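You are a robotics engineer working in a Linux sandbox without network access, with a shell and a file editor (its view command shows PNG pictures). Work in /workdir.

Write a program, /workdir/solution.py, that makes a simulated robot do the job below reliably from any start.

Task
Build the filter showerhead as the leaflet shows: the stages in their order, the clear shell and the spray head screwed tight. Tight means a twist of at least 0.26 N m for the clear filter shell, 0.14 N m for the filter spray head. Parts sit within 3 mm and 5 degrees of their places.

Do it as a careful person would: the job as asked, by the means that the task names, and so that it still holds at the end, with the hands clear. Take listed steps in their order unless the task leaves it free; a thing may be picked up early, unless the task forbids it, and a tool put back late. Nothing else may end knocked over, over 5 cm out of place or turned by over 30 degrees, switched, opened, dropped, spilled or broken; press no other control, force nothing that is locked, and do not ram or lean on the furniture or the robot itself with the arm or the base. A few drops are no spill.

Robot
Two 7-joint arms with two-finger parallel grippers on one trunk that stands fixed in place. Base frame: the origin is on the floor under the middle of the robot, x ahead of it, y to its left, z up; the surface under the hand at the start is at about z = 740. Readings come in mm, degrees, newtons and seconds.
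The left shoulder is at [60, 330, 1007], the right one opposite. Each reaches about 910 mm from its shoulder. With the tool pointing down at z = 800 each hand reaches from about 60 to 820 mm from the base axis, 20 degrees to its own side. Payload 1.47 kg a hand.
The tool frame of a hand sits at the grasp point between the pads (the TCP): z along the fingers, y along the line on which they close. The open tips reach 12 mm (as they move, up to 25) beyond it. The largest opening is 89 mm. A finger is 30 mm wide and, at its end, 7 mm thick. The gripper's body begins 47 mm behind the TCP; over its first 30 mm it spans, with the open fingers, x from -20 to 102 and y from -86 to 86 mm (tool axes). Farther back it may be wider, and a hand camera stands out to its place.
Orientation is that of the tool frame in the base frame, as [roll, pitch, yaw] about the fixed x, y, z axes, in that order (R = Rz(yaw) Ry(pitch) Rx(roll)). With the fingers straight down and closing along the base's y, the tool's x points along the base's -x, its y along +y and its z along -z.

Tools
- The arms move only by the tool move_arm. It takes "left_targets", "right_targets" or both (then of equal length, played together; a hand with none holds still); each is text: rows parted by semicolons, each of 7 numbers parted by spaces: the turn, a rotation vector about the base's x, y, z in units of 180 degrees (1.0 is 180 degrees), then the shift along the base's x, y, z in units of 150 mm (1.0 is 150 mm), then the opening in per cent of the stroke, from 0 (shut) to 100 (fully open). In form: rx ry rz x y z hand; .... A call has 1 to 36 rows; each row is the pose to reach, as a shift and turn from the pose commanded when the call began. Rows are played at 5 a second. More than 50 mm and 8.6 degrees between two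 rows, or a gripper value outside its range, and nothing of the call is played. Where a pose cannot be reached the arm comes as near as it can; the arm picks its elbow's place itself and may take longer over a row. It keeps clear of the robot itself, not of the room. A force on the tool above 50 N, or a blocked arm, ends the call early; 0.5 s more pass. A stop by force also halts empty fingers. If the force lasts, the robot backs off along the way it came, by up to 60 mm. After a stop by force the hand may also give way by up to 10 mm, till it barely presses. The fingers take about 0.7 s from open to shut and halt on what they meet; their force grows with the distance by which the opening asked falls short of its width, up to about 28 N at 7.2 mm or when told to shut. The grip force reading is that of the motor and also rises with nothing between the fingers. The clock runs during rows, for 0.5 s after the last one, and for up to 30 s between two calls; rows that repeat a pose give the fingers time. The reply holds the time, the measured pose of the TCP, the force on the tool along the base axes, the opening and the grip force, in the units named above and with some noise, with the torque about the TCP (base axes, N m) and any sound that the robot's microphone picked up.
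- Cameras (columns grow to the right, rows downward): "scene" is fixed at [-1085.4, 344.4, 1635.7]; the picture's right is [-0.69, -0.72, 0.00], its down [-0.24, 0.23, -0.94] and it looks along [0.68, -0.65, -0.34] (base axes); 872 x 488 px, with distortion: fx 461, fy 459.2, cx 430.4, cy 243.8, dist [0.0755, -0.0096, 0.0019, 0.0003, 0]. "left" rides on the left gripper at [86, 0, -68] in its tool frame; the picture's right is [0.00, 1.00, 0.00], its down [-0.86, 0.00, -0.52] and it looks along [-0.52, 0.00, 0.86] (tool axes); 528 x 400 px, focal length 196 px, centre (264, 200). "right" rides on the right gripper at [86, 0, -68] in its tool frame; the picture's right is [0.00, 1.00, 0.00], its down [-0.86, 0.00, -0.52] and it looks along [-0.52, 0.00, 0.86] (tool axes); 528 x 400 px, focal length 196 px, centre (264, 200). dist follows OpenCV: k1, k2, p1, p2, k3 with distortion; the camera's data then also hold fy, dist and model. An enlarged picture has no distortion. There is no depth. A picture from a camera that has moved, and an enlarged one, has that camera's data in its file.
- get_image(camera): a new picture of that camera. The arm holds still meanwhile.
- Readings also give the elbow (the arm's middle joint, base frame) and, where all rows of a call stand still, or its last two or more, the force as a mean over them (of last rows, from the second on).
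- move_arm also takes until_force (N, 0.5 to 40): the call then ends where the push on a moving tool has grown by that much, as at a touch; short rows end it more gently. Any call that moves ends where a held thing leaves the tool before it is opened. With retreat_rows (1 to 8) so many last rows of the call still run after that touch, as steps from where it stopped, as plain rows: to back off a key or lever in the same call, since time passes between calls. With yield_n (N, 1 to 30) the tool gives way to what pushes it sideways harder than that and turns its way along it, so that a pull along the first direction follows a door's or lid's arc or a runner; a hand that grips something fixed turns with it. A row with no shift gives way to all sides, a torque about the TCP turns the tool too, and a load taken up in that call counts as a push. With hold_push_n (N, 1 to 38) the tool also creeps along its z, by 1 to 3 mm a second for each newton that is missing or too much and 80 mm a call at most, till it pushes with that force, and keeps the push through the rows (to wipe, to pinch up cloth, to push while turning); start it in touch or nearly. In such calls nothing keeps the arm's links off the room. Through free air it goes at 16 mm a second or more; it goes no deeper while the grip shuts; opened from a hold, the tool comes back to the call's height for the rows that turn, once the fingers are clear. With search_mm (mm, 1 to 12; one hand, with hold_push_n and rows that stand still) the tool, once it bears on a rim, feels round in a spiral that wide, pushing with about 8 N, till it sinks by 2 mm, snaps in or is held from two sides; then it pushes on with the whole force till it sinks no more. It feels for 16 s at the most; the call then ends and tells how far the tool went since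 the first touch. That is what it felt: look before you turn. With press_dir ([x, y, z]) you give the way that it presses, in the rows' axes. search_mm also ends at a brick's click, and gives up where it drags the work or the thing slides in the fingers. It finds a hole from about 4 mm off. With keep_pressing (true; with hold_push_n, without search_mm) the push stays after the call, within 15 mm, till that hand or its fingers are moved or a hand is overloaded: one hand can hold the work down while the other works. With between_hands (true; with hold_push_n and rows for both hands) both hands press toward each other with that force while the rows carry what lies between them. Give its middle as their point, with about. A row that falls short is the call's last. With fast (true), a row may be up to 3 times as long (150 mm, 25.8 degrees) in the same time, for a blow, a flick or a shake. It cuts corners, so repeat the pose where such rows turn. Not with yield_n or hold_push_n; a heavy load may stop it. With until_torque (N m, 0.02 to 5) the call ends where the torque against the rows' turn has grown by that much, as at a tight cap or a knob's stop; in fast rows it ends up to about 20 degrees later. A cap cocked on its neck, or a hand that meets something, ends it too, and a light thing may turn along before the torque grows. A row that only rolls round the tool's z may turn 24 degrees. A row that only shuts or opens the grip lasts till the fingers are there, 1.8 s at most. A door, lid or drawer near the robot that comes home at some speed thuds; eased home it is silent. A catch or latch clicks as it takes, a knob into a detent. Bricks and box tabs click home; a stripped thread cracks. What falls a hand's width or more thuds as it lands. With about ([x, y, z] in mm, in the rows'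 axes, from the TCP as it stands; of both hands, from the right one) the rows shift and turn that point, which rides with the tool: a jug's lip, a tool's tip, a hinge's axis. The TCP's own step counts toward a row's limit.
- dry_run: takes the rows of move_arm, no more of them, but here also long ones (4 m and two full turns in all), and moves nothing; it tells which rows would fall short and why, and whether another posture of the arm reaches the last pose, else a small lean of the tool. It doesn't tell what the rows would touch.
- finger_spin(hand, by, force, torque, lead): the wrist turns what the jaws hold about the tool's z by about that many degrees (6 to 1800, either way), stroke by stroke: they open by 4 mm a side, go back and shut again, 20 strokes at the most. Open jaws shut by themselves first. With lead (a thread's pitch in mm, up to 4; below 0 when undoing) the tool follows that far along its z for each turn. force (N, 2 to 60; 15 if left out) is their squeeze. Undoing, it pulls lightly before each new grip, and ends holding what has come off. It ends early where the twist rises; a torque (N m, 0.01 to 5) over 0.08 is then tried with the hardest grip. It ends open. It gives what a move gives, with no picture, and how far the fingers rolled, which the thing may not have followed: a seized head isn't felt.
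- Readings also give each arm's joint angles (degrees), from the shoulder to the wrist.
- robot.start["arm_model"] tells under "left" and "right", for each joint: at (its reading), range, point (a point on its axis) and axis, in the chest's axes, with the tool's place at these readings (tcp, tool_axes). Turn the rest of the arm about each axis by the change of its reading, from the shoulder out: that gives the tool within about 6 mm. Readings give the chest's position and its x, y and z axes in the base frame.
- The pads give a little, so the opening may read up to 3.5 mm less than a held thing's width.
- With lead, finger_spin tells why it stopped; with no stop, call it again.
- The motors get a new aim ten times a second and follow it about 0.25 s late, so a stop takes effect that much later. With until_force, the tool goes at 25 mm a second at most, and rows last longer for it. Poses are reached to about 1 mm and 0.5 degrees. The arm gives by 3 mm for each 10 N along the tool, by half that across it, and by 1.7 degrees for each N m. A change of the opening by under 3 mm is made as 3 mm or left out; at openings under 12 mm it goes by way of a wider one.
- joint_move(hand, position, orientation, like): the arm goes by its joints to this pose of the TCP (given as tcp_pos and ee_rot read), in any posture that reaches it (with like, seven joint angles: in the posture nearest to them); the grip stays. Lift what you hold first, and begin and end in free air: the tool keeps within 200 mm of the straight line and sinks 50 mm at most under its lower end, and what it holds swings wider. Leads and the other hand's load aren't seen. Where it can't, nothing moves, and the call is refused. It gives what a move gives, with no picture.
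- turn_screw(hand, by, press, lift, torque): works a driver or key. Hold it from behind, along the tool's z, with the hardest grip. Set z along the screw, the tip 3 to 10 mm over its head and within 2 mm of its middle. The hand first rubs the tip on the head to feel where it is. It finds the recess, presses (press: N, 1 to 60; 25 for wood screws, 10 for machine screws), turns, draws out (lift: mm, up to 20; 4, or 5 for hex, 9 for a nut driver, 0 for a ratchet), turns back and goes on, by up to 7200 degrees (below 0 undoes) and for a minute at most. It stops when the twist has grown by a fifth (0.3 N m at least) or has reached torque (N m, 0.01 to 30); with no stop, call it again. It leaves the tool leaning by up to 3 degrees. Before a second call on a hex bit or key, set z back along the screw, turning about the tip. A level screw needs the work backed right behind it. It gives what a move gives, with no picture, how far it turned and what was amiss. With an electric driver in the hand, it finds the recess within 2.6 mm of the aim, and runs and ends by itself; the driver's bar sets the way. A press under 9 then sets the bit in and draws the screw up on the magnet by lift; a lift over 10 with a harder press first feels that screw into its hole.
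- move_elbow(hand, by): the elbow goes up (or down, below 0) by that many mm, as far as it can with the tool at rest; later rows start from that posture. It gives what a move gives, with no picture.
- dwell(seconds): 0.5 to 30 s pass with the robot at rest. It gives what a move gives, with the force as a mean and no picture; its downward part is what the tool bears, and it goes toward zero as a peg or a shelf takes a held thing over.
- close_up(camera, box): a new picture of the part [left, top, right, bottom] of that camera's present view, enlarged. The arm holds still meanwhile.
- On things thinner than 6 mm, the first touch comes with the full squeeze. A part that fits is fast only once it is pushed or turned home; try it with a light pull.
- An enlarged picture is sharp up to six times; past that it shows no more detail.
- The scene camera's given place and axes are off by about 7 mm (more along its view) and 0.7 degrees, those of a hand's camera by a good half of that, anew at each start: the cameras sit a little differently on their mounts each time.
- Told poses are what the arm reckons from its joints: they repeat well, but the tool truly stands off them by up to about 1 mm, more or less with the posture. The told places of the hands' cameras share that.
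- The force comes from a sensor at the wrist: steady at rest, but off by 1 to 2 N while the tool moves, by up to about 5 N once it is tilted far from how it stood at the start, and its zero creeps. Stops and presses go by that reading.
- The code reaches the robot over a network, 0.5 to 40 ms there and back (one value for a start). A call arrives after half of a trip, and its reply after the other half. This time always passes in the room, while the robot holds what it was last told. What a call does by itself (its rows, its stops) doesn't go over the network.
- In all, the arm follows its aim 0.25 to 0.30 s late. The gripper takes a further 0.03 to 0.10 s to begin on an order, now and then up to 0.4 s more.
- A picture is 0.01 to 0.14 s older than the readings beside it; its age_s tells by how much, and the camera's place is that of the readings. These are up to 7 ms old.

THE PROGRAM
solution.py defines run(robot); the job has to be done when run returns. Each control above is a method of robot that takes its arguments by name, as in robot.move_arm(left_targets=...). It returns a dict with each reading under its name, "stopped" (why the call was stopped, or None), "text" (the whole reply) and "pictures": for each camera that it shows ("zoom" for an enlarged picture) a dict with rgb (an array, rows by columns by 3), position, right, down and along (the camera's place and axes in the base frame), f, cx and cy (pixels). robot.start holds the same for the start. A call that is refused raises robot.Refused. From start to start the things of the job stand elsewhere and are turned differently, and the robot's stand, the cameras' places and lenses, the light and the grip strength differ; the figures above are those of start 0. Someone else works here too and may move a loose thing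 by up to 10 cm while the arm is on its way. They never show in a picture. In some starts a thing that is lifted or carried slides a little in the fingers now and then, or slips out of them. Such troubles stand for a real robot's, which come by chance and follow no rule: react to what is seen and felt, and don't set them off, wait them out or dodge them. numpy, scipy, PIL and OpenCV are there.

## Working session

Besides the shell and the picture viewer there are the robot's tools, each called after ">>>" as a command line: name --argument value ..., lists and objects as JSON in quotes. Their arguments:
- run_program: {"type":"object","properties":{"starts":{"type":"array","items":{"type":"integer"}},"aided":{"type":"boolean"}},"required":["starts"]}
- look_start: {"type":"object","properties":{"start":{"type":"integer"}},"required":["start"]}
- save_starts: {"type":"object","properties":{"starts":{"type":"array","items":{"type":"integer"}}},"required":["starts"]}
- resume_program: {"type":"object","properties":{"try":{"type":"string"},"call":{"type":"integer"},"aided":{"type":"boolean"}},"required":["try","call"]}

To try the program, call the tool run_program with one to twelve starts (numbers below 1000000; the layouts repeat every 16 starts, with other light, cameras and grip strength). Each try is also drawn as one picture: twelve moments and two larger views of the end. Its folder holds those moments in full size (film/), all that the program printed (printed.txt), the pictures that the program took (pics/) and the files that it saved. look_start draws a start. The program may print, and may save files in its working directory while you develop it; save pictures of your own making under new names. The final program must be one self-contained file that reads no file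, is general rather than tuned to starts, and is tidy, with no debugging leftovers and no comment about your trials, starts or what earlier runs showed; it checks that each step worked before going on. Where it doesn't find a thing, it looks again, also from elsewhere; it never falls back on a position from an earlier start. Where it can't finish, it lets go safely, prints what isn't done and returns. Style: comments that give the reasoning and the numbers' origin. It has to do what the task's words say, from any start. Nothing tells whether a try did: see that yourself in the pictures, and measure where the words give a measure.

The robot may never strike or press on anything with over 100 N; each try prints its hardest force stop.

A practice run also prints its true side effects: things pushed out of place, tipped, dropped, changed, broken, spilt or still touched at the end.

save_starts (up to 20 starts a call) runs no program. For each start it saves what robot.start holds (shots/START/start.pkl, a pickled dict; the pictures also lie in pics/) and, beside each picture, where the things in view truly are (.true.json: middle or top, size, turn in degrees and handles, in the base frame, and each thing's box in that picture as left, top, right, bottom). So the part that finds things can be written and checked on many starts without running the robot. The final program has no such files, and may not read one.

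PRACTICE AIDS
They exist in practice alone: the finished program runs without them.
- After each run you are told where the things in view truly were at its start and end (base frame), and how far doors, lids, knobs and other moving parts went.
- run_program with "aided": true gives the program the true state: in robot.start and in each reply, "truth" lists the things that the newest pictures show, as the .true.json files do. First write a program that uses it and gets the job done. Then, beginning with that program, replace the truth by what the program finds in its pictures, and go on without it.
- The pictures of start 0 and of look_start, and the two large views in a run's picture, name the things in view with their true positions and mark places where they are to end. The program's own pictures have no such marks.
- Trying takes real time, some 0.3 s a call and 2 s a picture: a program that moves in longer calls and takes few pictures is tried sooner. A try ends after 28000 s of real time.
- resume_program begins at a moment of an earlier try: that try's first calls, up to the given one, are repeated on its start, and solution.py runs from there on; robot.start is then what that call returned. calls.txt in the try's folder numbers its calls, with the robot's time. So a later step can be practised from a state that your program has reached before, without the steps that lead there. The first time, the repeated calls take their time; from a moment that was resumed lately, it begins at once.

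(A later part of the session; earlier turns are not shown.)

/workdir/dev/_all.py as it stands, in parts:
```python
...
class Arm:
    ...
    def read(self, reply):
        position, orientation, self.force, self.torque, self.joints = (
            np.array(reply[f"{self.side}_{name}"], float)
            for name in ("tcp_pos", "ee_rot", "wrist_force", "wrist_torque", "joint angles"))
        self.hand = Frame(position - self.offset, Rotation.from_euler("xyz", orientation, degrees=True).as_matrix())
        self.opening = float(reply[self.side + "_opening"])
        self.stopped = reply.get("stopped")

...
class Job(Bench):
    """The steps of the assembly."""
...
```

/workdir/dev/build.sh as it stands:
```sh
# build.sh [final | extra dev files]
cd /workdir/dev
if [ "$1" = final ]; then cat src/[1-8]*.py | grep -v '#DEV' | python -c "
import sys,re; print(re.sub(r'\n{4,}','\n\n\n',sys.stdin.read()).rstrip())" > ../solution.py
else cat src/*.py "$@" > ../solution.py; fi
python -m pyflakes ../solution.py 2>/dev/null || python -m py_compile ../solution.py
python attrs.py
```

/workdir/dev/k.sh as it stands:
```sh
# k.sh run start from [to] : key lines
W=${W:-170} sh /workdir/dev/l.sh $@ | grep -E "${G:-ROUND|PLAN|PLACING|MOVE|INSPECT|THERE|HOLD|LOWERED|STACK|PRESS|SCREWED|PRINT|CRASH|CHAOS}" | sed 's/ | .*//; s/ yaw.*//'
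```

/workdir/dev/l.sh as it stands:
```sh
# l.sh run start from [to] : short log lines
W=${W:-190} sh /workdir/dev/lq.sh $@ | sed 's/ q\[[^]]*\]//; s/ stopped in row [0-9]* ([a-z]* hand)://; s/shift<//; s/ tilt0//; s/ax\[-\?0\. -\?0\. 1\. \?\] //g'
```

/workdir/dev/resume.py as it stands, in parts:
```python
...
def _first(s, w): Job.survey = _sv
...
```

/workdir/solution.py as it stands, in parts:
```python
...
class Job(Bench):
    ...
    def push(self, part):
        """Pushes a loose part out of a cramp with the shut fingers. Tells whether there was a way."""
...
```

>>> run_program --starts '[619,612,616,618]' --aided true

```text
start 619: the program ran to its end; ended at 1048 s after 607 calls; force stops 0; side effects: none; picture: runs/087_start619/film.png
truly, at the start (base frame, mm): shower filter base middle [294.0, -84.0, 809.0], turned -26.0 degrees; filter housing seal middle [359.0, 84.0, 757.0], turned -90.0 degrees; steel filter screen middle [359.0, 175.0, 758.0], turned -90.0 degrees; cotton filter stage middle [512.0, -214.0, 755.0], turned 38.0 degrees; copper filter stage middle [503.0, 284.0, 747.0], turned -125.0 degrees; carbon filter stage middle [287.0, 75.0, 755.0], turned 104.0 degrees; mineral filter stage middle [475.0, 104.0, 755.0], turned 76.0 degrees; steel filter screen middle [359.0, -255.0, 758.0], turned -90.0 degrees; flow restrictor middle [325.0, -24.0, 757.0], turned -178.0 degrees; clear filter shell middle [546.0, -24.0, 776.0], turned 90.0 degrees; filter spray head middle [573.0, 65.0, 780.0], turned -178.0 degrees; brown work board middle [444.0, -40.0, 752.0], turned -90.0 degrees; shower filter leaflet middle [751.0, 8.0, 873.0], turned -91.0 degrees
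truly, at the end (base frame, mm): shower filter base middle [469.0, -40.0, 809.0], turned -33.0 degrees; filter housing seal middle [469.0, -40.0, 780.0], turned -18.0 degrees; steel filter screen middle [470.0, -40.0, 854.0], turned -90.0 degrees; cotton filter stage middle [469.0, -40.0, 803.0], turned 95.0 degrees; copper filter stage middle [470.0, -40.0, 817.0], turned -114.0 degrees; carbon filter stage middle [470.0, -40.0, 831.0], turned 101.0 degrees; mineral filter stage middle [470.0, -40.0, 845.0], turned 45.0 degrees; steel filter screen middle [469.0, -40.0, 794.0], turned -33.0 degrees; flow restrictor middle [469.0, -40.0, 895.0], turned 179.0 degrees; clear filter shell middle [469.0, -40.0, 837.0], turned 83.0 degrees; filter spray head middle [469.0, -40.0, 916.0], turned -177.0 degrees
#501 The shell is tightened with 0.57 N m.
#603 The spray head is tightened with 0.29 N m.
#605 The showerhead is built.
607 calls 147 pictures 1300 s, cpu 76

start 612: the program ran to its end; ended at 1153 s after 633 calls; force stops 0; side effects: none; picture: runs/087_start612/film.png
truly, at the start (base frame, mm): shower filter base middle [446.0, -40.0, 809.0], turned 58.0 degrees; filter housing seal middle [498.0, 59.0, 757.0], turned -89.0 degrees; steel filter screen middle [496.0, 149.0, 758.0], turned -89.0 degrees; cotton filter stage middle [695.0, -384.0, 747.0], turned 97.0 degrees; copper filter stage middle [728.0, -4.0, 755.0], turned -76.0 degrees; carbon filter stage middle [528.0, -51.0, 755.0], turned -95.0 degrees; mineral filter stage middle [571.0, 68.0, 755.0], turned -169.0 degrees; steel filter screen middle [504.0, -281.0, 758.0], turned -89.0 degrees; flow restrictor middle [431.0, -201.0, 757.0], turned -105.0 degrees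; clear filter shell middle [654.0, -200.0, 776.0], turned -179.0 degrees; filter spray head middle [672.0, -84.0, 780.0], turned 10.0 degrees; brown work board middle [585.0, -64.0, 752.0], turned -89.0 degrees
truly, at the end (base frame, mm): shower filter base middle [610.0, -64.0, 809.0], turned -32.0 degrees; filter housing seal middle [610.0, -64.0, 780.0], turned -91.0 degrees; steel filter screen middle [610.0, -64.0, 854.0], turned -90.0 degrees; cotton filter stage middle [611.0, -63.0, 803.0], turned 142.0 degrees; copper filter stage middle [611.0, -64.0, 817.0], turned -17.0 degrees; carbon filter stage middle [611.0, -64.0, 831.0], turned -111.0 degrees; mineral filter stage middle [610.0, -64.0, 845.0], turned -171.0 degrees; clear filter shell middle [610.0, -64.0, 837.0], turned 153.0 degrees; filter spray head middle [610.0, -64.0, 916.0], turned 159.0 degrees
truly, parts that move: heated towel rail switch slides from 0 (shut) to 13 (open) mm: 0 at the start, 0 to 0 on the way, 0 at the end
#530 The shell is tightened with 0.50 N m.
#630 The spray head is tightened with 0.26 N m.
#632 The showerhead is built.
633 calls 139 pictures 1334 s, cpu 92

start 616: the program ran to its end; ended at 898 s after 514 calls; force stops 0; side effects: none; picture: runs/087_start616/film.png
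truly, at the start (base frame, mm): shower filter base middle [419.0, -40.0, 809.0], turned -90.0 degrees; filter housing seal middle [309.0, 84.0, 757.0], turned -90.0 degrees; steel filter screen middle [309.0, 175.0, 758.0], turned -90.0 degrees; cotton filter stage middle [309.0, -337.0, 747.0], turned -146.0 degrees; copper filter stage middle [536.0, 290.0, 747.0], turned -147.0 degrees; carbon filter stage middle [390.0, -198.0, 755.0], turned 32.0 degrees; mineral filter stage middle [412.0, 252.0, 747.0], turned -63.0 degrees; steel filter screen middle [309.0, -255.0, 758.0], turned -90.0 degrees; flow restrictor middle [364.0, -36.0, 757.0], turned 120.0 degrees; clear filter shell middle [505.0, -50.0, 776.0], turned -70.0 degrees; filter spray head middle [486.0, 56.0, 780.0], turned -35.0 degrees; brown work board middle [394.0, -40.0, 752.0], turned -90.0 degrees; shower filter leaflet middle [719.0, -95.0, 873.0], turned -98.0 degrees
truly, at the end (base frame, mm): shower filter base middle [419.0, -40.0, 809.0], turned -93.0 degrees; filter housing seal middle [419.0, -40.0, 780.0], turned -15.0 degrees; steel filter screen middle [419.0, -40.0, 794.0], turned -124.0 degrees; cotton filter stage middle [419.0, -40.0, 803.0], turned 178.0 degrees; copper filter stage middle [419.0, -41.0, 817.0], turned -153.0 degrees; carbon filter stage middle [419.0, -41.0, 831.0], turned 28.0 degrees; mineral filter stage middle [419.0, -41.0, 845.0], turned -68.0 degrees; steel filter screen middle [419.0, -41.0, 854.0], turned -93.0 degrees; flow restrictor middle [419.0, -40.0, 895.0], turned 42.0 degrees; clear filter shell middle [419.0, -40.0, 837.0], turned 91.0 degrees; filter spray head middle [419.0, -40.0, 916.0], turned -53.0 degrees
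#287 mineral stage: the hand met something on its way down.
#401 The shell is tightened with 0.47 N m.
#510 The spray head is tightened with 0.27 N m.
#512 The showerhead is built.
514 calls 121 pictures 1122 s, cpu 70

start 618: the program ran to its end; ended at 919 s after 521 calls; force stops 0; side effects: none; picture: runs/087_start618/film.png
truly, at the start (base frame, mm): shower filter base middle [505.0, -43.0, 809.0], turned -83.0 degrees; filter housing seal middle [409.0, 185.0, 757.0], turned -90.0 degrees; steel filter screen middle [409.0, 275.0, 758.0], turned -90.0 degrees; cotton filter stage middle [485.0, -213.0, 753.0], turned 39.0 degrees; copper filter stage middle [624.0, 266.0, 755.0], turned -17.0 degrees; carbon filter stage middle [373.0, -79.0, 755.0], turned -25.0 degrees; mineral filter stage middle [499.0, 334.0, 753.0], turned 104.0 degrees; steel filter screen middle [409.0, -155.0, 758.0], turned -90.0 degrees; flow restrictor middle [396.0, -23.0, 757.0], turned 153.0 degrees; clear filter shell middle [627.0, 44.0, 776.0], turned 65.0 degrees; filter spray head middle [642.0, 363.0, 772.0], turned -166.0 degrees; brown work board middle [494.0, 60.0, 752.0], turned -90.0 degrees; shower filter leaflet middle [822.0, 73.0, 873.0], turned -91.0 degrees
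truly, at the end (base frame, mm): shower filter base middle [519.0, 60.0, 809.0], turned -93.0 degrees; filter housing seal middle [520.0, 59.0, 780.0], turned -108.0 degrees; steel filter screen middle [519.0, 60.0, 854.0], turned -92.0 degrees; cotton filter stage middle [519.0, 60.0, 803.0], turned 71.0 degrees; copper filter stage middle [519.0, 60.0, 817.0], turned -19.0 degrees; carbon filter stage middle [519.0, 59.0, 831.0], turned -26.0 degrees; mineral filter stage middle [519.0, 60.0, 845.0], turned 102.0 degrees; steel filter screen middle [519.0, 60.0, 794.0], turned -62.0 degrees; flow restrictor middle [519.0, 60.0, 895.0], turned 150.0 degrees; clear filter shell middle [519.0, 60.0, 837.0], turned -150.0 degrees; filter spray head middle [519.0, 60.0, 916.0], turned -169.0 degrees
#409 The shell is tightened with 0.48 N m.
#517 The spray head is tightened with 0.33 N m.
#519 The showerhead is built.
521 calls 124 pictures 1189 s, cpu 66
```

```bash
cd /workdir; grep -E 'WEDGED|PUSH |MOVE|PLAN shell|shift<push' runs/087_start*/log.txt | cut -c1-200; sh dev/k.sh 87 616 275 296 | cut -c1-200
```

```text
runs/087_start612/log.txt:#85 WEDGED [ 38.39 -66.87  12.32]
runs/087_start612/log.txt:#428 MOVE spray head [ 569.  -259.4  747.4] ax[0. 0. 1.] q0.00
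runs/087_start612/log.txt:#451 MOVE shell [ 673.7 -176.9  777.2] ax[ 0.   -1.   -0.02] q0.00
runs/087_start612/log.txt:#452 PLAN shell right 94 hold [42.1  0.   3.7] ax[-0.97  0.    0.26] q0.00 winding 172 gap 63
runs/087_start612/log.txt:#472 PLAN shell right 111 hold [40.   0.  69.3] ax[-0.5   0.   -0.87] q0.00 winding 90 gap 72
runs/087_start616/log.txt:#79 WEDGED [86.08 -9.44 12.32]
runs/087_start616/log.txt:#343 PLAN shell right 109 hold [74.8  0.  13.2] ax[-0.98  0.   -0.17] q0.00 winding 70 gap 72
runs/087_start618/log.txt:#78 WEDGED [82.6  -4.88 12.65]
runs/087_start618/log.txt:#348 PLAN shell left 113 hold [71.4  0.  26. ] ax[-0.94  0.   -0.34] q0.00 winding 62 gap 72
runs/087_start619/log.txt:#88 WEDGED [72.97 15.68 12.39]
runs/087_start619/log.txt:#415 MOVE shell [ 526.7 -180.4  777.4] ax[ 0.   -1.   -0.02] q0.00
runs/087_start619/log.txt:#416 PLAN shell right 142 hold [64.1  0.  32.2] ax[-0.97  0.   -0.26] q0.00 winding 270 gap 63
runs/087_start619/log.txt:#442 PLAN shell right 103 hold [74.8  0.  13.2] ax[-0.98  0.   -0.17] q0.00 winding 90 gap 72
#277 STACK carbon stage [0.38 0.95 -0.4 ] [420.2 -39.3 824.3] ax[0. -0.02 1. ] q0.90 ERR[0.2 0.6 0.3] true tilt 0
#277 PRINT The carbon stage is in its place.
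#282 PLAN mineral stage left 30 hold [0. 0. 26.3] ax[0. 0. -1.] q0.00 winding 90 gap 62.9
#284 INSPECT mineral stage [412.8 252.3 740.3] q0.78 -> [412.8 252.4 740. ] q0.93 ERR[0.8 0.4 -0. ] true tilt 0
#287 PRINT Trouble with the mineral stage: the hand met something on its way down.
#293 PLAN mineral stage left 24 hold [0. 0. 26.3] ax[0. 0. -1.] q0.00 winding 90 gap 62.9
#295 INSPECT mineral stage [457.5 282.6 740.3] q0.71 -> [457.6 282.8 740.1] q0.93 ERR[0.6 0.8 0.1] true tilt 0
```

```bash
cd /workdir/dev; cat resume.py; sh k.sh 87 619 400 416 | cut -c1-160;  sh k.sh 87 612 415 429 | cut -c1-160
```

```text
"""resume.py run:start:call[:last part] ... [extra.py] : dev build that goes on from the state at the last picture up to any of these calls"""
import sys,pickle,base64,os,glob
S={}
for a in [a for a in sys.argv[1:] if ':' in a]:
    run,start,call=map(int,a.split(':')[:3]); d=f'/workdir/runs/{run:03d}_start{start}'
    V=[v for v in pickle.load(open(d+'/views.pkl','rb')) if v['n']<=call]; v=V[-1]
    per={side:[w for w in V if w['side']==side][-1] for side in ('left','right')}
    t=[float(l.split()[1]) for l in open(d+'/calls.txt') if l.split()[0]==str(call)][0]
    S[t]=dict(n=call,last=(a.split(':')+[''])[3].replace('_',' '),v={k:v[k] for k in ('board','leaflet','loose','built','side')},fast=v.get('fast',[]),per={k:{q:w[q] for q in ('mount','offset','brown')} for k,w in per.items()},model=V[0]['model'],lens=V[0]['lens'])
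print(list(S))
open('/workdir/dev/_res.py','w').write(f'''
import base64
ALL = pickle.loads(base64.b64decode({base64.b64encode(pickle.dumps(S))!r}))
def _resumed(s, robot):
    RES = ALL[min(ALL, key=lambda t: abs(t - robot.start['time_s']))]; globals()['LAST'] = RES['last']
    robot.start = dict(robot.start, arm_model=RES['model'], pictures={{k: dict(l, rgb=np.zeros((400, 528, 3))) for k, l in RES['lens'].items()}})
    _jinit(s, robot); v = RES['v']; DEV['n'] = RES['n']
    s.parts = kit(['cotton', 'copper', 'carbon', 'mineral']); s.table = Table(Frame(*v['board'])); s.table.leaflet = Frame(*v['leaflet'])
    s.table.built = s.parts[:v['built']]; s.table.loose = {{p: Pose(*v['loose'][p.name], .8) for p in s.parts if p.name in v['loose']}}
    s.table.fast = {{p for p in s.parts if p.name in RES['fast']}}
    for a in s.arms:
        a.mount_error, a.offset, a.brown = (RES['per'][a.side][q] for q in ('mount', 'offset', 'brown')); a.read(robot.start); a.gap = a.opening
        if a.side == v['side']: s.arm = a
Job.__init__ = _resumed
Job.prepare = lambda s: None
_sv = Job.survey
def _first(s, w): Job.survey = _sv
Job.survey = _first
Job.cramped = lambda s, p: False
''')
os.system('sh /workdir/dev/build.sh _res.py '+' '.join(a for a in sys.argv[1:] if ':' not in a))
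#403 HOLD upper screen [469.1 -40. 889.8] q0.90 -> [469. -40.1 889.7] ax[0.01 0. 1. ] q0.86 ERR[0.1 -0.1 0.7] true tilt 0
#407 LOWERED upper screen short -0.4 ERR[0.3 -0.4 -0.1] true tilt 0
#411 STACK upper screen [0.19 1. 1.59] [469.4 -39.6 853.2] q0.88 ERR[0.4 0.4 1.2] true tilt 0
#411 PRINT The upper screen is in its place.
#415 MOVE shell [526.7 -180.4 777.4] ax[0. -1. -0.02] q0.00
#416 PLAN shell right 142 hold [64.1 0. 32.2] ax[-0.97 0. -0.26] q0.00 winding 270 gap 63
#416 HOLD upper screen [609.9 -63.6 889.7] q0.89 -> [609.3 -63.5 890. ] ax[0.01 0. 1. ] q0.89 ERR[-0.6 0.5 -0. ] true tilt 1
#418 LOWERED upper screen short -0.2 ERR[-0.1 0.5 0.4] true tilt 0
#423 STACK upper screen [0.14 0.01 0.63] [610.4 -63.5 852. ] ax[0. 0.01 1. ] q0.91 ERR[0.4 0.5 0. ] true tilt 0
#423 PRINT The upper screen is in its place.
#428 MOVE spray head [569. -259.4 747.4] q0.00
```

```bash
cd /workdir/dev; python - <<'EOF'
s=open('resume.py').read()
s=s.replace("_sv = Job.survey\ndef _first(s, w): Job.survey = _sv\nJob.survey = _first\n","")
open('resume.py','w').write(s)
EOF
cat > x11.py <<'EOF'


_mv, _ps = Job.move, Job.push
Job.move = lambda s, p: False
def _push(s, p):
    Job.move = _mv; return _ps(s, p)
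Job.push = _push
EOF
python resume.py 87:619:411:shell 87:612:423:shell x11.py
```

```text
unknown attrs: []
unused: [] []
[678.9, 755.5]
```

>>> resume_program --try "087_start619" --call 411 --aided true

```text
start 619: the program ran to its end; ended at 898 s after 111 calls; force stops 0; side effects: none; picture: runs/088_start619/film.png
truly, at the start (base frame, mm): shower filter base middle [294.0, -84.0, 809.0], turned -26.0 degrees; filter housing seal middle [359.0, 84.0, 757.0], turned -90.0 degrees; steel filter screen middle [359.0, 175.0, 758.0], turned -90.0 degrees; cotton filter stage middle [512.0, -214.0, 755.0], turned 38.0 degrees; copper filter stage middle [503.0, 284.0, 747.0], turned -125.0 degrees; carbon filter stage middle [287.0, 75.0, 755.0], turned 104.0 degrees; mineral filter stage middle [475.0, 104.0, 755.0], turned 76.0 degrees; steel filter screen middle [359.0, -255.0, 758.0], turned -90.0 degrees; flow restrictor middle [325.0, -24.0, 757.0], turned -178.0 degrees; clear filter shell middle [546.0, -24.0, 776.0], turned 90.0 degrees; filter spray head middle [573.0, 65.0, 780.0], turned -178.0 degrees; brown work board middle [444.0, -40.0, 752.0], turned -90.0 degrees; shower filter leaflet middle [751.0, 8.0, 873.0], turned -91.0 degrees
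truly, at the end (base frame, mm): shower filter base middle [469.0, -40.0, 809.0], turned -33.0 degrees; filter housing seal middle [470.0, -39.0, 780.0], turned -17.0 degrees; steel filter screen middle [469.0, -40.0, 854.0], turned -95.0 degrees; cotton filter stage middle [469.0, -40.0, 803.0], turned 94.0 degrees; copper filter stage middle [469.0, -40.0, 817.0], turned -115.0 degrees; carbon filter stage middle [469.0, -40.0, 831.0], turned 100.0 degrees; mineral filter stage middle [469.0, -40.0, 845.0], turned 41.0 degrees; steel filter screen middle [469.0, -39.0, 794.0], turned -34.0 degrees; flow restrictor middle [325.0, -24.0, 757.0], turned -178.0 degrees; clear filter shell middle [469.0, -40.0, 837.0], turned -94.0 degrees; filter spray head middle [573.0, 65.0, 780.0], turned -178.0 degrees; brown work board middle [444.0, -40.0, 752.0], turned -90.0 degrees; shower filter leaflet middle [751.0, 8.0, 873.0], turned -91.0 degrees; carousel knob middle [414.0, -50.0, 548.0], turned -90.0 degrees; turntable bearing middle [419.0, 85.0, 537.0], turned -90.0 degrees; purple work board middle [524.0, -50.0, 536.0], turned -90.0 degrees
#520 The shell is tightened with 0.58 N m.
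522 calls 19 pictures 328 s, cpu 29
```

>>> resume_program --try "087_start612" --call 423 --aided true

```text
start 612: the program ran to its end; ended at 1016 s after 127 calls; force stops 0; side effects: none; picture: runs/089_start612/film.png
truly, at the start (base frame, mm): shower filter base middle [446.0, -40.0, 809.0], turned 58.0 degrees; filter housing seal middle [498.0, 59.0, 757.0], turned -89.0 degrees; steel filter screen middle [496.0, 149.0, 758.0], turned -89.0 degrees; cotton filter stage middle [695.0, -384.0, 747.0], turned 97.0 degrees; copper filter stage middle [728.0, -4.0, 755.0], turned -76.0 degrees; carbon filter stage middle [528.0, -51.0, 755.0], turned -95.0 degrees; mineral filter stage middle [571.0, 68.0, 755.0], turned -169.0 degrees; steel filter screen middle [504.0, -281.0, 758.0], turned -89.0 degrees; flow restrictor middle [431.0, -201.0, 757.0], turned -105.0 degrees; clear filter shell middle [654.0, -200.0, 776.0], turned -179.0 degrees; filter spray head middle [672.0, -84.0, 780.0], turned 10.0 degrees; brown work board middle [585.0, -64.0, 752.0], turned -89.0 degrees
truly, at the end (base frame, mm): shower filter base middle [610.0, -64.0, 809.0], turned -32.0 degrees; filter housing seal middle [610.0, -64.0, 780.0], turned -91.0 degrees; steel filter screen middle [610.0, -64.0, 854.0], turned -91.0 degrees; cotton filter stage middle [610.0, -63.0, 803.0], turned 141.0 degrees; copper filter stage middle [610.0, -64.0, 817.0], turned -18.0 degrees; carbon filter stage middle [610.0, -64.0, 831.0], turned -112.0 degrees; mineral filter stage middle [610.0, -64.0, 845.0], turned -171.0 degrees; steel filter screen middle [610.0, -64.0, 794.0], turned -46.0 degrees; flow restrictor middle [431.0, -201.0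, 757.0], turned -105.0 degrees; clear filter shell middle [610.0, -64.0, 837.0], turned 154.0 degrees; filter spray head middle [569.0, -259.0, 780.0], turned -19.0 degrees; brown work board middle [585.0, -64.0, 752.0], turned -89.0 degrees; shower filter leaflet middle [899.0, -8.0, 873.0], turned -94.0 degrees
truly, parts that move: heated towel rail switch slides from 0 (shut) to 13 (open) mm: 0 at the start, 0 to 0 on the way, 0 at the end
#548 The shell is tightened with 0.54 N m.
550 calls 23 pictures 348 s, cpu 37
```

```bash
cd /workdir; grep -hE 'PUSH |MOVE|PLAN shell|shift<push|PRINT|INSPECT shell' runs/088*/log.txt runs/089*/log.txt | cut -c1-220
```

```text
#413 PRINT The upper screen is in its place.
#418 PUSH shell left 93 winding 196 slant 0 [ 21.96 -76.93   0.  ]
#423       shift<push<_push<fetch l t711.5/600 p[541.7 -24.9 782.9] w196 tilt0 F[ 0.5  0.3 -1. ] T[-0.05  0.1   0.03] op0.0 g20.7 q[  9  43  33  95 -29  51  70]
#424       shift<push<_push<fetch l t712.6/602 p[539.4 -17.2 782.9] w196 tilt0 F[ 0.4  0.2 -1.1] T[-0.04  0.07  0.04] op0.0 g20.6 q[  8  42  33  97 -29  50  70]
#425       shift<push<_push<fetch l t714.6/603 p[539.6 -17.5 854.3] w196 tilt0 F[ 0.7  0.2 -1.5] T[-0.04  0.13  0.03] op0.0 g20.9 q[  7  35  36  95 -24  58  67]
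#431 MOVE shell [ 526.7 -291.3  777.4] ax[ 0.    1.   -0.02] q0.00
#432 PLAN shell right 60 hold [-42.1   0.    3.7] ax[0.97 0.   0.26] q0.00 winding 104 gap 72
#434 INSPECT shell [ 538.9 -137.   777.3] ax[ 0.24  0.97 -0.03] q0.90 -> [ 539.5 -137.2  777.1] ax[ 0.24  0.97 -0.03] q0.85 ERR[-0.3 -1.3 -0.3] true tilt 92 yaw 157.0
#453 PLAN shell right 105 hold [-52.   0.  30.] ax[ 0.87  0.   -0.5 ] q0.00 winding 90 gap 72
#455 INSPECT shell [ 525.9 -290.6  777.2] ax[ 0.    1.   -0.02] q0.90 -> [ 527.  -291.1  778.3] ax[ 0.    1.   -0.03] q0.79 ERR[ 0.1 -0.6  0.5] true tilt 92 yaw 171.0
#520 PRINT The shell is tightened with 0.58 N m.
#522 PRINT The shell is in its place.
#425 PRINT The upper screen is in its place.
#432 PUSH shell right 41 winding 278 slant 15 [59.48 -7.86 -0.  ]
#437       shift<push<_push<fetch r t793.1/659 p[ 629.2 -126.   787.5] w278 tilt15 F[ 0.4  0.  -0.5] T[0.01 0.04 0.03] op0.0 g22.2 q[ 18  35  -2 101  24  40  96]
#438       shift<push<_push<fetch r t794.3/660 p[ 621.  -124.9  787.1] w278 tilt15 F[ 0.3 -0.1 -0.3] T[0.02 0.03 0.03] op0.0 g21.6 q[ 18  34  -2 103  24  39  96]
#439       shift<push<_push<fetch r t796.2/661 p[ 621.2 -125.4  857.9] w278 tilt15 F[ 0.4 -0.2 -0.4] T[0.04 0.04 0.03] op0.0 g22.0 q[ 19  27  -4 102  21  47 100]
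#445 MOVE spray head [ 568.4 -259.3  747.4] ax[0. 0. 1.] q0.00
#467 MOVE shell [ 673.7 -176.9  777.2] ax[ 0.   -1.   -0.02] q0.00
#468 PLAN shell right 53 hold [44.   0.  17.9] ax[-1.  0. -0.] q0.00 winding 169 gap 72
#470 INSPECT shell [ 745.1 -122.5  776.9] ax[-0.98 -0.2  -0.02] q0.89 -> [ 745.  -123.   777.2] ax[-0.98 -0.19 -0.03] q0.73 ERR[-0.4  0.2 -0.6] true tilt 92 yaw 102.0
#491 PLAN shell right 111 hold [40.   0.  69.3] ax[-0.5   0.   -0.87] q0.00 winding 90 gap 72
#493 INSPECT shell [ 674.7 -176.4  777.6] ax[ 0.   -1.   -0.03] q0.90 -> [ 674.7 -176.7  777.7] ax[ 0.   -1.   -0.03] q0.81 ERR[-0.3  0.8  0.1] true tilt 92 yaw -179.0
#548 PRINT The shell is tightened with 0.54 N m.
#550 PRINT The shell is in its place.
```

```bash
cd /workdir; sh dev/build.sh final; cp solution.py dev/final_089.py; cp -r dev/src dev/src_089; sh dev/build.sh
```

```text
unknown attrs: ['Refused', 'start']
unused: [] []
unknown attrs: []
unused: [] []
```

>>> run_program --starts '[612,619,613,618,700,701,702,703,704,705,706,707]' --aided true

```text
start 612: the program ran to its end; ended at 1070 s after 582 calls; force stops 0; side effects: none; picture: runs/090_start612/film.png
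truly, at the start (base frame, mm): shower filter base middle [446.0, -40.0, 809.0], turned 58.0 degrees; filter housing seal middle [498.0, 59.0, 757.0], turned -89.0 degrees; steel filter screen middle [496.0, 149.0, 758.0], turned -89.0 degrees; cotton filter stage middle [695.0, -384.0, 747.0], turned 97.0 degrees; copper filter stage middle [728.0, -4.0, 755.0], turned -76.0 degrees; carbon filter stage middle [528.0, -51.0, 755.0], turned -95.0 degrees; mineral filter stage middle [571.0, 68.0, 755.0], turned -169.0 degrees; steel filter screen middle [504.0, -281.0, 758.0], turned -89.0 degrees; flow restrictor middle [431.0, -201.0, 757.0], turned -105.0 degrees; clear filter shell middle [654.0, -200.0, 776.0], turned -179.0 degrees; filter spray head middle [672.0, -84.0, 780.0], turned 10.0 degrees; brown work board middle [585.0, -64.0, 752.0], turned -89.0 degrees
truly, at the end (base frame, mm): shower filter base middle [610.0, -64.0, 809.0], turned -32.0 degrees; filter housing seal middle [611.0, -63.0, 780.0], turned -93.0 degrees; steel filter screen middle [611.0, -64.0, 794.0], turned -32.0 degrees; cotton filter stage middle [610.0, -63.0, 803.0], turned 154.0 degrees; copper filter stage middle [610.0, -63.0, 817.0], turned -20.0 degrees; carbon filter stage middle [610.0, -63.0, 831.0], turned -113.0 degrees; mineral filter stage middle [610.0, -63.0, 845.0], turned -171.0 degrees; steel filter screen middle [610.0, -63.0, 854.0], turned -93.0 degrees; clear filter shell middle [610.0, -64.0, 837.0], turned 79.0 degrees; filter spray head middle [610.0, -64.0, 916.0], turned 128.0 degrees
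truly, parts that move: heated towel rail switch slides from 0 (shut) to 13 (open) mm: 0 at the start, 0 to 0 on the way, 0 at the end
#455 The shell is tightened with 0.56 N m.
#579 The spray head is tightened with 0.33 N m.
#581 The showerhead is built.
582 calls 129 pictures 1505 s, cpu 125

start 619: the program ran to its end; ended at 1025 s after 608 calls; force stops 0; side effects: none; picture: runs/090_start619/film.png
truly, at the start (base frame, mm): shower filter base middle [294.0, -84.0, 809.0], turned -26.0 degrees; filter housing seal middle [359.0, 84.0, 757.0], turned -90.0 degrees; steel filter screen middle [359.0, 175.0, 758.0], turned -90.0 degrees; cotton filter stage middle [512.0, -214.0, 755.0], turned 38.0 degrees; copper filter stage middle [503.0, 284.0, 747.0], turned -125.0 degrees; carbon filter stage middle [287.0, 75.0, 755.0], turned 104.0 degrees; mineral filter stage middle [475.0, 104.0, 755.0], turned 76.0 degrees; steel filter screen middle [359.0, -255.0, 758.0], turned -90.0 degrees; flow restrictor middle [325.0, -24.0, 757.0], turned -178.0 degrees; clear filter shell middle [546.0, -24.0, 776.0], turned 90.0 degrees; filter spray head middle [573.0, 65.0, 780.0], turned -178.0 degrees; brown work board middle [444.0, -40.0, 752.0], turned -90.0 degrees; shower filter leaflet middle [751.0, 8.0, 873.0], turned -91.0 degrees
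truly, at the end (base frame, mm): shower filter base middle [469.0, -40.0, 809.0], turned -33.0 degrees; filter housing seal middle [470.0, -40.0, 780.0], turned -17.0 degrees; steel filter screen middle [469.0, -40.0, 794.0], turned -92.0 degrees; cotton filter stage middle [469.0, -40.0, 803.0], turned 40.0 degrees; copper filter stage middle [469.0, -40.0, 817.0], turned -104.0 degrees; carbon filter stage middle [469.0, -40.0, 831.0], turned 116.0 degrees; mineral filter stage middle [469.0, -40.0, 845.0], turned 44.0 degrees; steel filter screen middle [469.0, -40.0, 854.0], turned 66.0 degrees; flow restrictor middle [469.0, -40.0, 895.0], turned -180.0 degrees; clear filter shell middle [469.0, -40.0, 837.0], turned 91.0 degrees; filter spray head middle [469.0, -40.0, 916.0], turned -180.0 degrees
#148 seal: row 4 (right hand): the held thing left the tool; the commanded pose is now the meas
#501 The shell is tightened with 0.53 N m.
#604 The spray head is tightened with 0.42 N m.
#606 The showerhead is built.
608 calls 153 pictures 1425 s, cpu 83

start 613: the program ran to its end; ended at 977 s after 575 calls; force stops 0; side effects: none; picture: runs/090_start613/film.png
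truly, at the start (base frame, mm): shower filter base middle [323.0, -137.0, 809.0], turned 119.0 degrees; filter housing seal middle [359.0, 34.0, 757.0], turned -90.0 degrees; steel filter screen middle [359.0, 125.0, 758.0], turned -90.0 degrees; cotton filter stage middle [438.0, -396.0, 747.0], turned -150.0 degrees; copper filter stage middle [529.0, 199.0, 747.0], turned 80.0 degrees; carbon filter stage middle [426.0, -170.0, 755.0], turned 9.0 degrees; mineral filter stage middle [430.0, 155.0, 755.0], turned 25.0 degrees; steel filter screen middle [359.0, -305.0, 758.0], turned -90.0 degrees; flow restrictor middle [377.0, -28.0, 757.0], turned -120.0 degrees; clear filter shell middle [554.0, -167.0, 776.0], turned 110.0 degrees; filter spray head middle [529.0, 108.0, 780.0], turned -128.0 degrees; brown work board middle [444.0, -90.0, 752.0], turned -90.0 degrees; shower filter leaflet middle [732.0, -96.0, 873.0], turned -92.0 degrees
truly, at the end (base frame, mm): shower filter base middle [469.0, -90.0, 809.0], turned 87.0 degrees; filter housing seal middle [470.0, -90.0, 780.0], turned 8.0 degrees; steel filter screen middle [469.0, -90.0, 854.0], turned -96.0 degrees; cotton filter stage middle [469.0, -90.0, 803.0], turned -160.0 degrees; copper filter stage middle [469.0, -90.0, 817.0], turned -103.0 degrees; carbon filter stage middle [469.0, -90.0, 831.0], turned -11.0 degrees; mineral filter stage middle [469.0, -90.0, 845.0], turned -39.0 degrees; steel filter screen middle [469.0, -90.0, 794.0], turned -94.0 degrees; flow restrictor middle [469.0, -90.0, 895.0], turned -112.0 degrees; clear filter shell middle [469.0, -90.0, 837.0], turned -80.0 degrees; filter spray head middle [469.0, -90.0, 916.0], turned -126.0 degrees
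#466 The shell is tightened with 0.50 N m.
#572 The spray head is tightened with 0.29 N m.
#574 The showerhead is built.
575 calls 130 pictures 1400 s, cpu 72

start 618: the program ran to its end; ended at 905 s after 525 calls; force stops 0; side effects: none; picture: runs/090_start618/film.png
truly, at the start (base frame, mm): shower filter base middle [505.0, -43.0, 809.0], turned -83.0 degrees; filter housing seal middle [409.0, 185.0, 757.0], turned -90.0 degrees; steel filter screen middle [409.0, 275.0, 758.0], turned -90.0 degrees; cotton filter stage middle [485.0, -213.0, 753.0], turned 39.0 degrees; copper filter stage middle [624.0, 266.0, 755.0], turned -17.0 degrees; carbon filter stage middle [373.0, -79.0, 755.0], turned -25.0 degrees; mineral filter stage middle [499.0, 334.0, 753.0], turned 104.0 degrees; steel filter screen middle [409.0, -155.0, 758.0], turned -90.0 degrees; flow restrictor middle [396.0, -23.0, 757.0], turned 153.0 degrees; clear filter shell middle [627.0, 44.0, 776.0], turned 65.0 degrees; filter spray head middle [642.0, 363.0, 772.0], turned -166.0 degrees; brown work board middle [494.0, 60.0, 752.0], turned -90.0 degrees; shower filter leaflet middle [822.0, 73.0, 873.0], turned -91.0 degrees
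truly, at the end (base frame, mm): shower filter base middle [519.0, 60.0, 809.0], turned -93.0 degrees; filter housing seal middle [520.0, 60.0, 780.0], turned -94.0 degrees; steel filter screen middle [519.0, 60.0, 854.0], turned -95.0 degrees; cotton filter stage middle [519.0, 60.0, 803.0], turned 35.0 degrees; copper filter stage middle [519.0, 60.0, 817.0], turned -22.0 degrees; carbon filter stage middle [519.0, 60.0, 831.0], turned -29.0 degrees; mineral filter stage middle [519.0, 60.0, 845.0], turned 103.0 degrees; steel filter screen middle [520.0, 60.0, 794.0], turned -94.0 degrees; flow restrictor middle [519.0, 60.0, 895.0], turned 154.0 degrees; clear filter shell middle [519.0, 60.0, 837.0], turned -119.0 degrees; filter spray head middle [519.0, 60.0, 916.0], turned -170.0 degrees
#418 The shell is tightened with 0.55 N m.
#521 The spray head is tightened with 0.35 N m.
#523 The showerhead is built.
525 calls 120 pictures 1294 s, cpu 65

start 700: the program ran to its end; ended at 965 s after 561 calls; force stops 0; side effects: none; picture: runs/090_start700/film.png
truly, at the start (base frame, mm): shower filter base middle [491.0, -80.0, 809.0], turned 139.0 degrees; filter housing seal middle [499.0, 56.0, 757.0], turned -90.0 degrees; steel filter screen middle [498.0, 146.0, 758.0], turned -90.0 degrees; cotton filter stage middle [647.0, -387.0, 747.0], turned 178.0 degrees; copper filter stage middle [678.0, 118.0, 755.0], turned -147.0 degrees; carbon filter stage middle [436.0, -229.0, 755.0], turned -109.0 degrees; mineral filter stage middle [580.0, 47.0, 755.0], turned 83.0 degrees; steel filter screen middle [502.0, -284.0, 758.0], turned -90.0 degrees; flow restrictor middle [582.0, -162.0, 757.0], turned -112.0 degrees; clear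 filter shell middle [666.0, -115.0, 776.0], turned 41.0 degrees; filter spray head middle [705.0, -14.0, 780.0], turned 127.0 degrees; brown work board middle [585.0, -68.0, 752.0], turned -90.0 degrees
truly, at the end (base frame, mm): shower filter base middle [611.0, -68.0, 809.0], turned 147.0 degrees; filter housing seal middle [611.0, -68.0, 780.0], turned -88.0 degrees; steel filter screen middle [611.0, -68.0, 794.0], turned -92.0 degrees; cotton filter stage middle [611.0, -68.0, 803.0], turned 146.0 degrees; copper filter stage middle [611.0, -68.0, 817.0], turned -151.0 degrees; carbon filter stage middle [611.0, -68.0, 831.0], turned -112.0 degrees; mineral filter stage middle [611.0, -68.0, 845.0], turned 79.0 degrees; steel filter screen middle [611.0, -68.0, 854.0], turned -92.0 degrees; clear filter shell middle [611.0, -68.0, 837.0], turned -89.0 degrees; filter spray head middle [611.0, -68.0, 916.0], turned 125.0 degrees
truly, parts that move: heated towel rail switch slides from 0 (shut) to 13 (open) mm: 0 at the start, 0 to 0 on the way, 0 at the end
#439 The shell is tightened with 0.61 N m.
#558 The spray head is tightened with 0.30 N m.
#560 The showerhead is built.
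561 calls 132 pictures 1357 s, cpu 77

start 701: the program ran to its end; ended at 996 s after 588 calls; force stops 0; side effects: none; picture: runs/090_start701/film.png
truly, at the start (base frame, mm): shower filter base middle [305.0, 77.0, 809.0], turned -93.0 degrees; filter housing seal middle [309.0, 184.0, 757.0], turned -90.0 degrees; steel filter screen middle [309.0, 275.0, 758.0], turned -90.0 degrees; cotton filter stage middle [508.0, -177.0, 755.0], turned -176.0 degrees; copper filter stage middle [526.0, 310.0, 755.0], turned -126.0 degrees; carbon filter stage middle [231.0, 6.0, 754.0], turned -16.0 degrees; mineral filter stage middle [389.0, 290.0, 755.0], turned 119.0 degrees; steel filter screen middle [309.0, -155.0, 758.0], turned -90.0 degrees; flow restrictor middle [227.0, -86.0, 749.0], turned -176.0 degrees; clear filter shell middle [448.0, -43.0, 776.0], turned 165.0 degrees; filter spray head middle [465.0, 153.0, 780.0], turned -178.0 degrees; brown work board middle [394.0, 60.0, 752.0], turned -90.0 degrees; shower filter leaflet middle [682.0, -2.0, 873.0], turned -92.0 degrees
truly, at the end (base frame, mm): shower filter base middle [419.0, 60.0, 809.0], turned -93.0 degrees; filter housing seal middle [420.0, 60.0, 780.0], turned -109.0 degrees; steel filter screen middle [419.0, 60.0, 794.0], turned -162.0 degrees; cotton filter stage middle [419.0, 60.0, 803.0], turned 136.0 degrees; copper filter stage middle [419.0, 60.0, 817.0], turned -118.0 degrees; carbon filter stage middle [419.0, 60.0, 831.0], turned -79.0 degrees; mineral filter stage middle [419.0, 60.0, 845.0], turned 115.0 degrees; steel filter screen middle [419.0, 60.0, 854.0], turned -101.0 degrees; flow restrictor middle [419.0, 59.0, 895.0], turned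 -178.0 degrees; clear filter shell middle [419.0, 60.0, 837.0], turned -109.0 degrees; filter spray head middle [419.0, 60.0, 916.0], turned 31.0 degrees
truly, parts that move: heated towel rail switch slides from 0 (shut) to 13 (open) mm: 0 at the start, 0 to 0 on the way, 0 at the end
#273 copper stage: row 5 (left hand): the held thing left the tool; the commanded pose is now t
#475 The shell is tightened with 0.49 N m.
#585 The spray head is tightened with 0.28 N m.
#587 The showerhead is built.
588 calls 144 pictures 1421 s, cpu 87

start 702: the program ran to its end; ended at 921 s after 535 calls; force stops 0; side effects: none; picture: runs/090_start702/film.png
truly, at the start (base frame, mm): shower filter base middle [456.0, -64.0, 809.0], turned -76.0 degrees; filter housing seal middle [403.0, 82.0, 757.0], turned -89.0 degrees; steel filter screen middle [401.0, 172.0, 758.0], turned -89.0 degrees; cotton filter stage middle [489.0, -276.0, 755.0], turned -3.0 degrees; copper filter stage middle [586.0, 233.0, 753.0], turned -115.0 degrees; carbon filter stage middle [341.0, -234.0, 755.0], turned 35.0 degrees; mineral filter stage middle [493.0, 94.0, 755.0], turned -89.0 degrees; steel filter screen middle [410.0, -258.0, 758.0], turned -89.0 degrees; flow restrictor middle [375.0, -48.0, 757.0], turned -89.0 degrees; clear filter shell middle [613.0, -147.0, 776.0], turned 121.0 degrees; filter spray head middle [615.0, 13.0, 780.0], turned -152.0 degrees; brown work board middle [491.0, -41.0, 752.0], turned -89.0 degrees
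truly, at the end (base frame, mm): shower filter base middle [516.0, -40.0, 809.0], turned -92.0 degrees; filter housing seal middle [516.0, -40.0, 780.0], turned -106.0 degrees; steel filter screen middle [516.0, -40.0, 854.0], turned -91.0 degrees; cotton filter stage middle [515.0, -40.0, 803.0], turned -17.0 degrees; copper filter stage middle [516.0, -41.0, 817.0], turned -116.0 degrees; carbon filter stage middle [516.0, -40.0, 831.0], turned 27.0 degrees; mineral filter stage middle [516.0, -40.0, 845.0], turned -62.0 degrees; flow restrictor middle [516.0, -40.0, 895.0], turned -87.0 degrees; clear filter shell middle [516.0, -40.0, 837.0], turned 64.0 degrees; filter spray head middle [516.0, -40.0, 916.0], turned -109.0 degrees
#430 The shell is tightened with 0.71 N m.
#531 The spray head is tightened with 0.35 N m.
#533 The showerhead is built.
535 calls 125 pictures 1347 s, cpu 67

start 703: the program ran to its end; ended at 987 s after 579 calls; force stops 0; side effects: none; picture: runs/090_start703/film.png
truly, at the start (base frame, mm): shower filter base middle [312.0, 15.0, 809.0], turned 27.0 degrees; filter housing seal middle [309.0, 135.0, 757.0], turned -90.0 degrees; steel filter screen middle [309.0, 225.0, 758.0], turned -90.0 degrees; cotton filter stage middle [339.0, -287.0, 747.0], turned -55.0 degrees; copper filter stage middle [485.0, 307.0, 747.0], turned -75.0 degrees; carbon filter stage middle [433.0, -125.0, 755.0], turned 142.0 degrees; mineral filter stage middle [392.0, 303.0, 747.0], turned -31.0 degrees; steel filter screen middle [309.0, -205.0, 758.0], turned -90.0 degrees; clear filter shell middle [496.0, 42.0, 776.0], turned 146.0 degrees; filter spray head middle [482.0, 191.0, 780.0], turned -114.0 degrees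; shower filter leaflet middle [695.0, 13.0, 873.0], turned -84.0 degrees; brown work board middle [394.0, 10.0, 752.0], turned -90.0 degrees
truly, at the end (base frame, mm): shower filter base middle [419.0, 10.0, 809.0], turned 27.0 degrees; filter housing seal middle [420.0, 11.0, 780.0], turned -108.0 degrees; steel filter screen middle [419.0, 10.0, 854.0], turned -94.0 degrees; cotton filter stage middle [419.0, 10.0, 803.0], turned -59.0 degrees; copper filter stage middle [419.0, 11.0, 817.0], turned 109.0 degrees; carbon filter stage middle [419.0, 10.0, 831.0], turned 169.0 degrees; mineral filter stage middle [419.0, 11.0, 845.0], turned -34.0 degrees; clear filter shell middle [419.0, 10.0, 837.0], turned 91.0 degrees; filter spray head middle [419.0, 10.0, 916.0], turned -117.0 degrees
#465 The shell is tightened with 0.55 N m.
#575 The spray head is tightened with 0.34 N m.
#577 The showerhead is built.
579 calls 127 pictures 1412 s, cpu 73

start 704: the program ran to its end; ended at 920 s after 547 calls; force stops 0; side effects: none; picture: runs/090_start704/film.png
truly, at the start (base frame, mm): shower filter base middle [438.0, -185.0, 809.0], turned -15.0 degrees; filter housing seal middle [448.0, 34.0, 757.0], turned -89.0 degrees; steel filter screen middle [447.0, 124.0, 758.0], turned -89.0 degrees; cotton filter stage middle [646.0, -382.0, 747.0], turned 108.0 degrees; copper filter stage middle [664.0, 128.0, 755.0], turned 54.0 degrees; carbon filter stage middle [522.0, -179.0, 755.0], turned -167.0 degrees; mineral filter stage middle [576.0, 146.0, 755.0], turned -135.0 degrees; steel filter screen middle [453.0, -306.0, 758.0], turned -89.0 degrees; flow restrictor middle [386.0, -39.0, 757.0], turned -21.0 degrees;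 clear filter shell middle [607.0, -228.0, 776.0], turned -129.0 degrees; filter spray head middle [654.0, -2.0, 780.0], turned -99.0 degrees; brown work board middle [535.0, -89.0, 752.0], turned -89.0 degrees
truly, at the end (base frame, mm): shower filter base middle [560.0, -89.0, 809.0], turned -32.0 degrees; filter housing seal middle [561.0, -88.0, 780.0], turned -96.0 degrees; steel filter screen middle [560.0, -89.0, 854.0], turned -94.0 degrees; cotton filter stage middle [561.0, -89.0, 803.0], turned 106.0 degrees; copper filter stage middle [560.0, -89.0, 817.0], turned 95.0 degrees; carbon filter stage middle [560.0, -89.0, 831.0], turned 159.0 degrees; mineral filter stage middle [560.0, -89.0, 845.0], turned -139.0 degrees; flow restrictor middle [561.0, -88.0, 895.0], turned -24.0 degrees; clear filter shell middle [560.0, -89.0, 837.0], turned 64.0 degrees; filter spray head middle [560.0, -89.0, 916.0], turned -101.0 degrees
#439 The shell is tightened with 0.47 N m.
#544 The spray head is tightened with 0.36 N m.
#546 The showerhead is built.
547 calls 126 pictures 1324 s, cpu 65

start 705: the program ran to its end; ended at 921 s after 538 calls; force stops 0; side effects: none; picture: runs/090_start705/film.png
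truly, at the start (base frame, mm): shower filter base middle [290.0, -61.0, 809.0], turned -109.0 degrees; filter housing seal middle [359.0, 134.0, 757.0], turned -90.0 degrees; steel filter screen middle [359.0, 225.0, 758.0], turned -90.0 degrees; cotton filter stage middle [530.0, -254.0, 755.0], turned -17.0 degrees; copper filter stage middle [560.0, 23.0, 755.0], turned 51.0 degrees; carbon filter stage middle [434.0, -77.0, 755.0], turned 95.0 degrees; mineral filter stage middle [415.0, 302.0, 747.0], turned -29.0 degrees; steel filter screen middle [359.0, -205.0, 758.0], turned -90.0 degrees; flow restrictor middle [298.0, 3.0, 757.0], turned -118.0 degrees; clear filter shell middle [523.0, -97.0, 776.0], turned -48.0 degrees; filter spray head middle [518.0, 167.0, 780.0], turned 16.0 degrees; brown work board middle [444.0, 10.0, 752.0], turned -90.0 degrees; shower filter leaflet middle [754.0, 7.0, 873.0], turned -97.0 degrees
truly, at the end (base frame, mm): shower filter base middle [469.0, 10.0, 809.0], turned -93.0 degrees; filter housing seal middle [470.0, 10.0, 780.0], turned -111.0 degrees; steel filter screen middle [469.0, 10.0, 854.0], turned -91.0 degrees; cotton filter stage middle [469.0, 9.0, 803.0], turned -26.0 degrees; copper filter stage middle [470.0, 10.0, 817.0], turned 94.0 degrees; carbon filter stage middle [470.0, 10.0, 831.0], turned 167.0 degrees; mineral filter stage middle [470.0, 10.0, 845.0], turned -31.0 degrees; flow restrictor middle [469.0, 10.0, 895.0], turned -115.0 degrees; clear filter shell middle [469.0, 10.0, 837.0], turned 64.0 degrees; filter spray head middle [469.0, 10.0, 916.0], turned 14.0 degrees
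#431 The shell is tightened with 0.47 N m.
#534 The spray head is tightened with 0.31 N m.
#536 The showerhead is built.
538 calls 127 pictures 1370 s, cpu 65

start 706: the program ran to its end; ended at 972 s after 572 calls; force stops 0; side effects: none; picture: runs/090_start706/film.png
truly, at the start (base frame, mm): shower filter base middle [480.0, -146.0, 809.0], turned -80.0 degrees; filter housing seal middle [443.0, -18.0, 757.0], turned -92.0 degrees; steel filter screen middle [446.0, 73.0, 758.0], turned -92.0 degrees; cotton filter stage middle [674.0, -412.0, 754.0], turned -47.0 degrees; copper filter stage middle [605.0, 23.0, 755.0], turned -136.0 degrees; carbon filter stage middle [538.0, -240.0, 755.0], turned 88.0 degrees; mineral filter stage middle [514.0, 152.0, 747.0], turned 65.0 degrees; steel filter screen middle [434.0, -357.0, 758.0], turned -92.0 degrees; flow restrictor middle [476.0, -214.0, 757.0], turned -156.0 degrees; clear filter shell middle [648.0, -291.0, 775.0], turned 177.0 degrees; filter spray head middle [639.0, -203.0, 780.0], turned 4.0 degrees; brown work board middle [525.0, -145.0, 752.0], turned -92.0 degrees
truly, at the end (base frame, mm): shower filter base middle [550.0, -145.0, 809.0], turned -95.0 degrees; filter housing seal middle [551.0, -145.0, 780.0], turned -112.0 degrees; steel filter screen middle [550.0, -145.0, 854.0], turned -95.0 degrees; cotton filter stage middle [550.0, -146.0, 803.0], turned -88.0 degrees; copper filter stage middle [550.0, -146.0, 817.0], turned -139.0 degrees; carbon filter stage middle [550.0, -145.0, 831.0], turned 40.0 degrees; mineral filter stage middle [550.0, -145.0, 845.0], turned 64.0 degrees; steel filter screen middle [550.0, -146.0, 794.0], turned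 -94.0 degrees; clear filter shell middle [550.0, -145.0, 837.0], turned 77.0 degrees; filter spray head middle [550.0, -145.0, 916.0], turned 122.0 degrees
#450 The shell is tightened with 0.48 N m.
#464 restrictor: it is no longer between the fingers.
#569 The spray head is tightened with 0.27 N m.
#571 The showerhead is built.
572 calls 131 pictures 1424 s, cpu 76

start 707: the program ran to its end; ended at 848 s after 512 calls; force stops 0; side effects: none; picture: runs/090_start707/film.png
truly, at the start (base frame, mm): shower filter base middle [364.0, -72.0, 809.0], turned 13.0 degrees; filter housing seal middle [405.0, 140.0, 757.0], turned -91.0 degrees; steel filter screen middle [406.0, 230.0, 758.0], turned -90.0 degrees; cotton filter stage middle [623.0, -263.0, 752.0], turned -19.0 degrees; copper filter stage middle [633.0, -40.0, 755.0], turned 92.0 degrees; carbon filter stage middle [491.0, -67.0, 755.0], turned 36.0 degrees; mineral filter stage middle [516.0, 103.0, 755.0], turned -43.0 degrees; steel filter screen middle [402.0, -200.0, 758.0], turned -90.0 degrees; flow restrictor middle [337.0, 40.0, 757.0], turned -106.0 degrees; clear filter shell middle [624.0, -130.0, 776.0], turned 90.0 degrees; filter spray head middle [656.0, 297.0, 772.0], turned 175.0 degrees; brown work board middle [489.0, 14.0, 752.0], turned -90.0 degrees; shower filter leaflet middle [820.0, 10.0, 873.0], turned -102.0 degrees
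truly, at the end (base frame, mm): shower filter base middle [514.0, 14.0, 809.0], turned 26.0 degrees; filter housing seal middle [515.0, 14.0, 780.0], turned -109.0 degrees; steel filter screen middle [514.0, 14.0, 794.0], turned -101.0 degrees; cotton filter stage middle [514.0, 14.0, 803.0], turned -25.0 degrees; copper filter stage middle [514.0, 14.0, 817.0], turned 89.0 degrees; carbon filter stage middle [514.0, 14.0, 831.0], turned 33.0 degrees; mineral filter stage middle [514.0, 14.0, 845.0], turned -52.0 degrees; steel filter screen middle [514.0, 14.0, 854.0], turned -101.0 degrees; flow restrictor middle [514.0, 14.0, 895.0], turned -112.0 degrees; clear filter shell middle [514.0, 14.0, 837.0], turned -116.0 degrees; filter spray head middle [514.0, 14.0, 916.0], turned 172.0 degrees
#410 The shell is tightened with 0.48 N m.
#508 The spray head is tightened with 0.30 N m.
#510 The showerhead is built.
512 calls 122 pictures 1235 s, cpu 67
```

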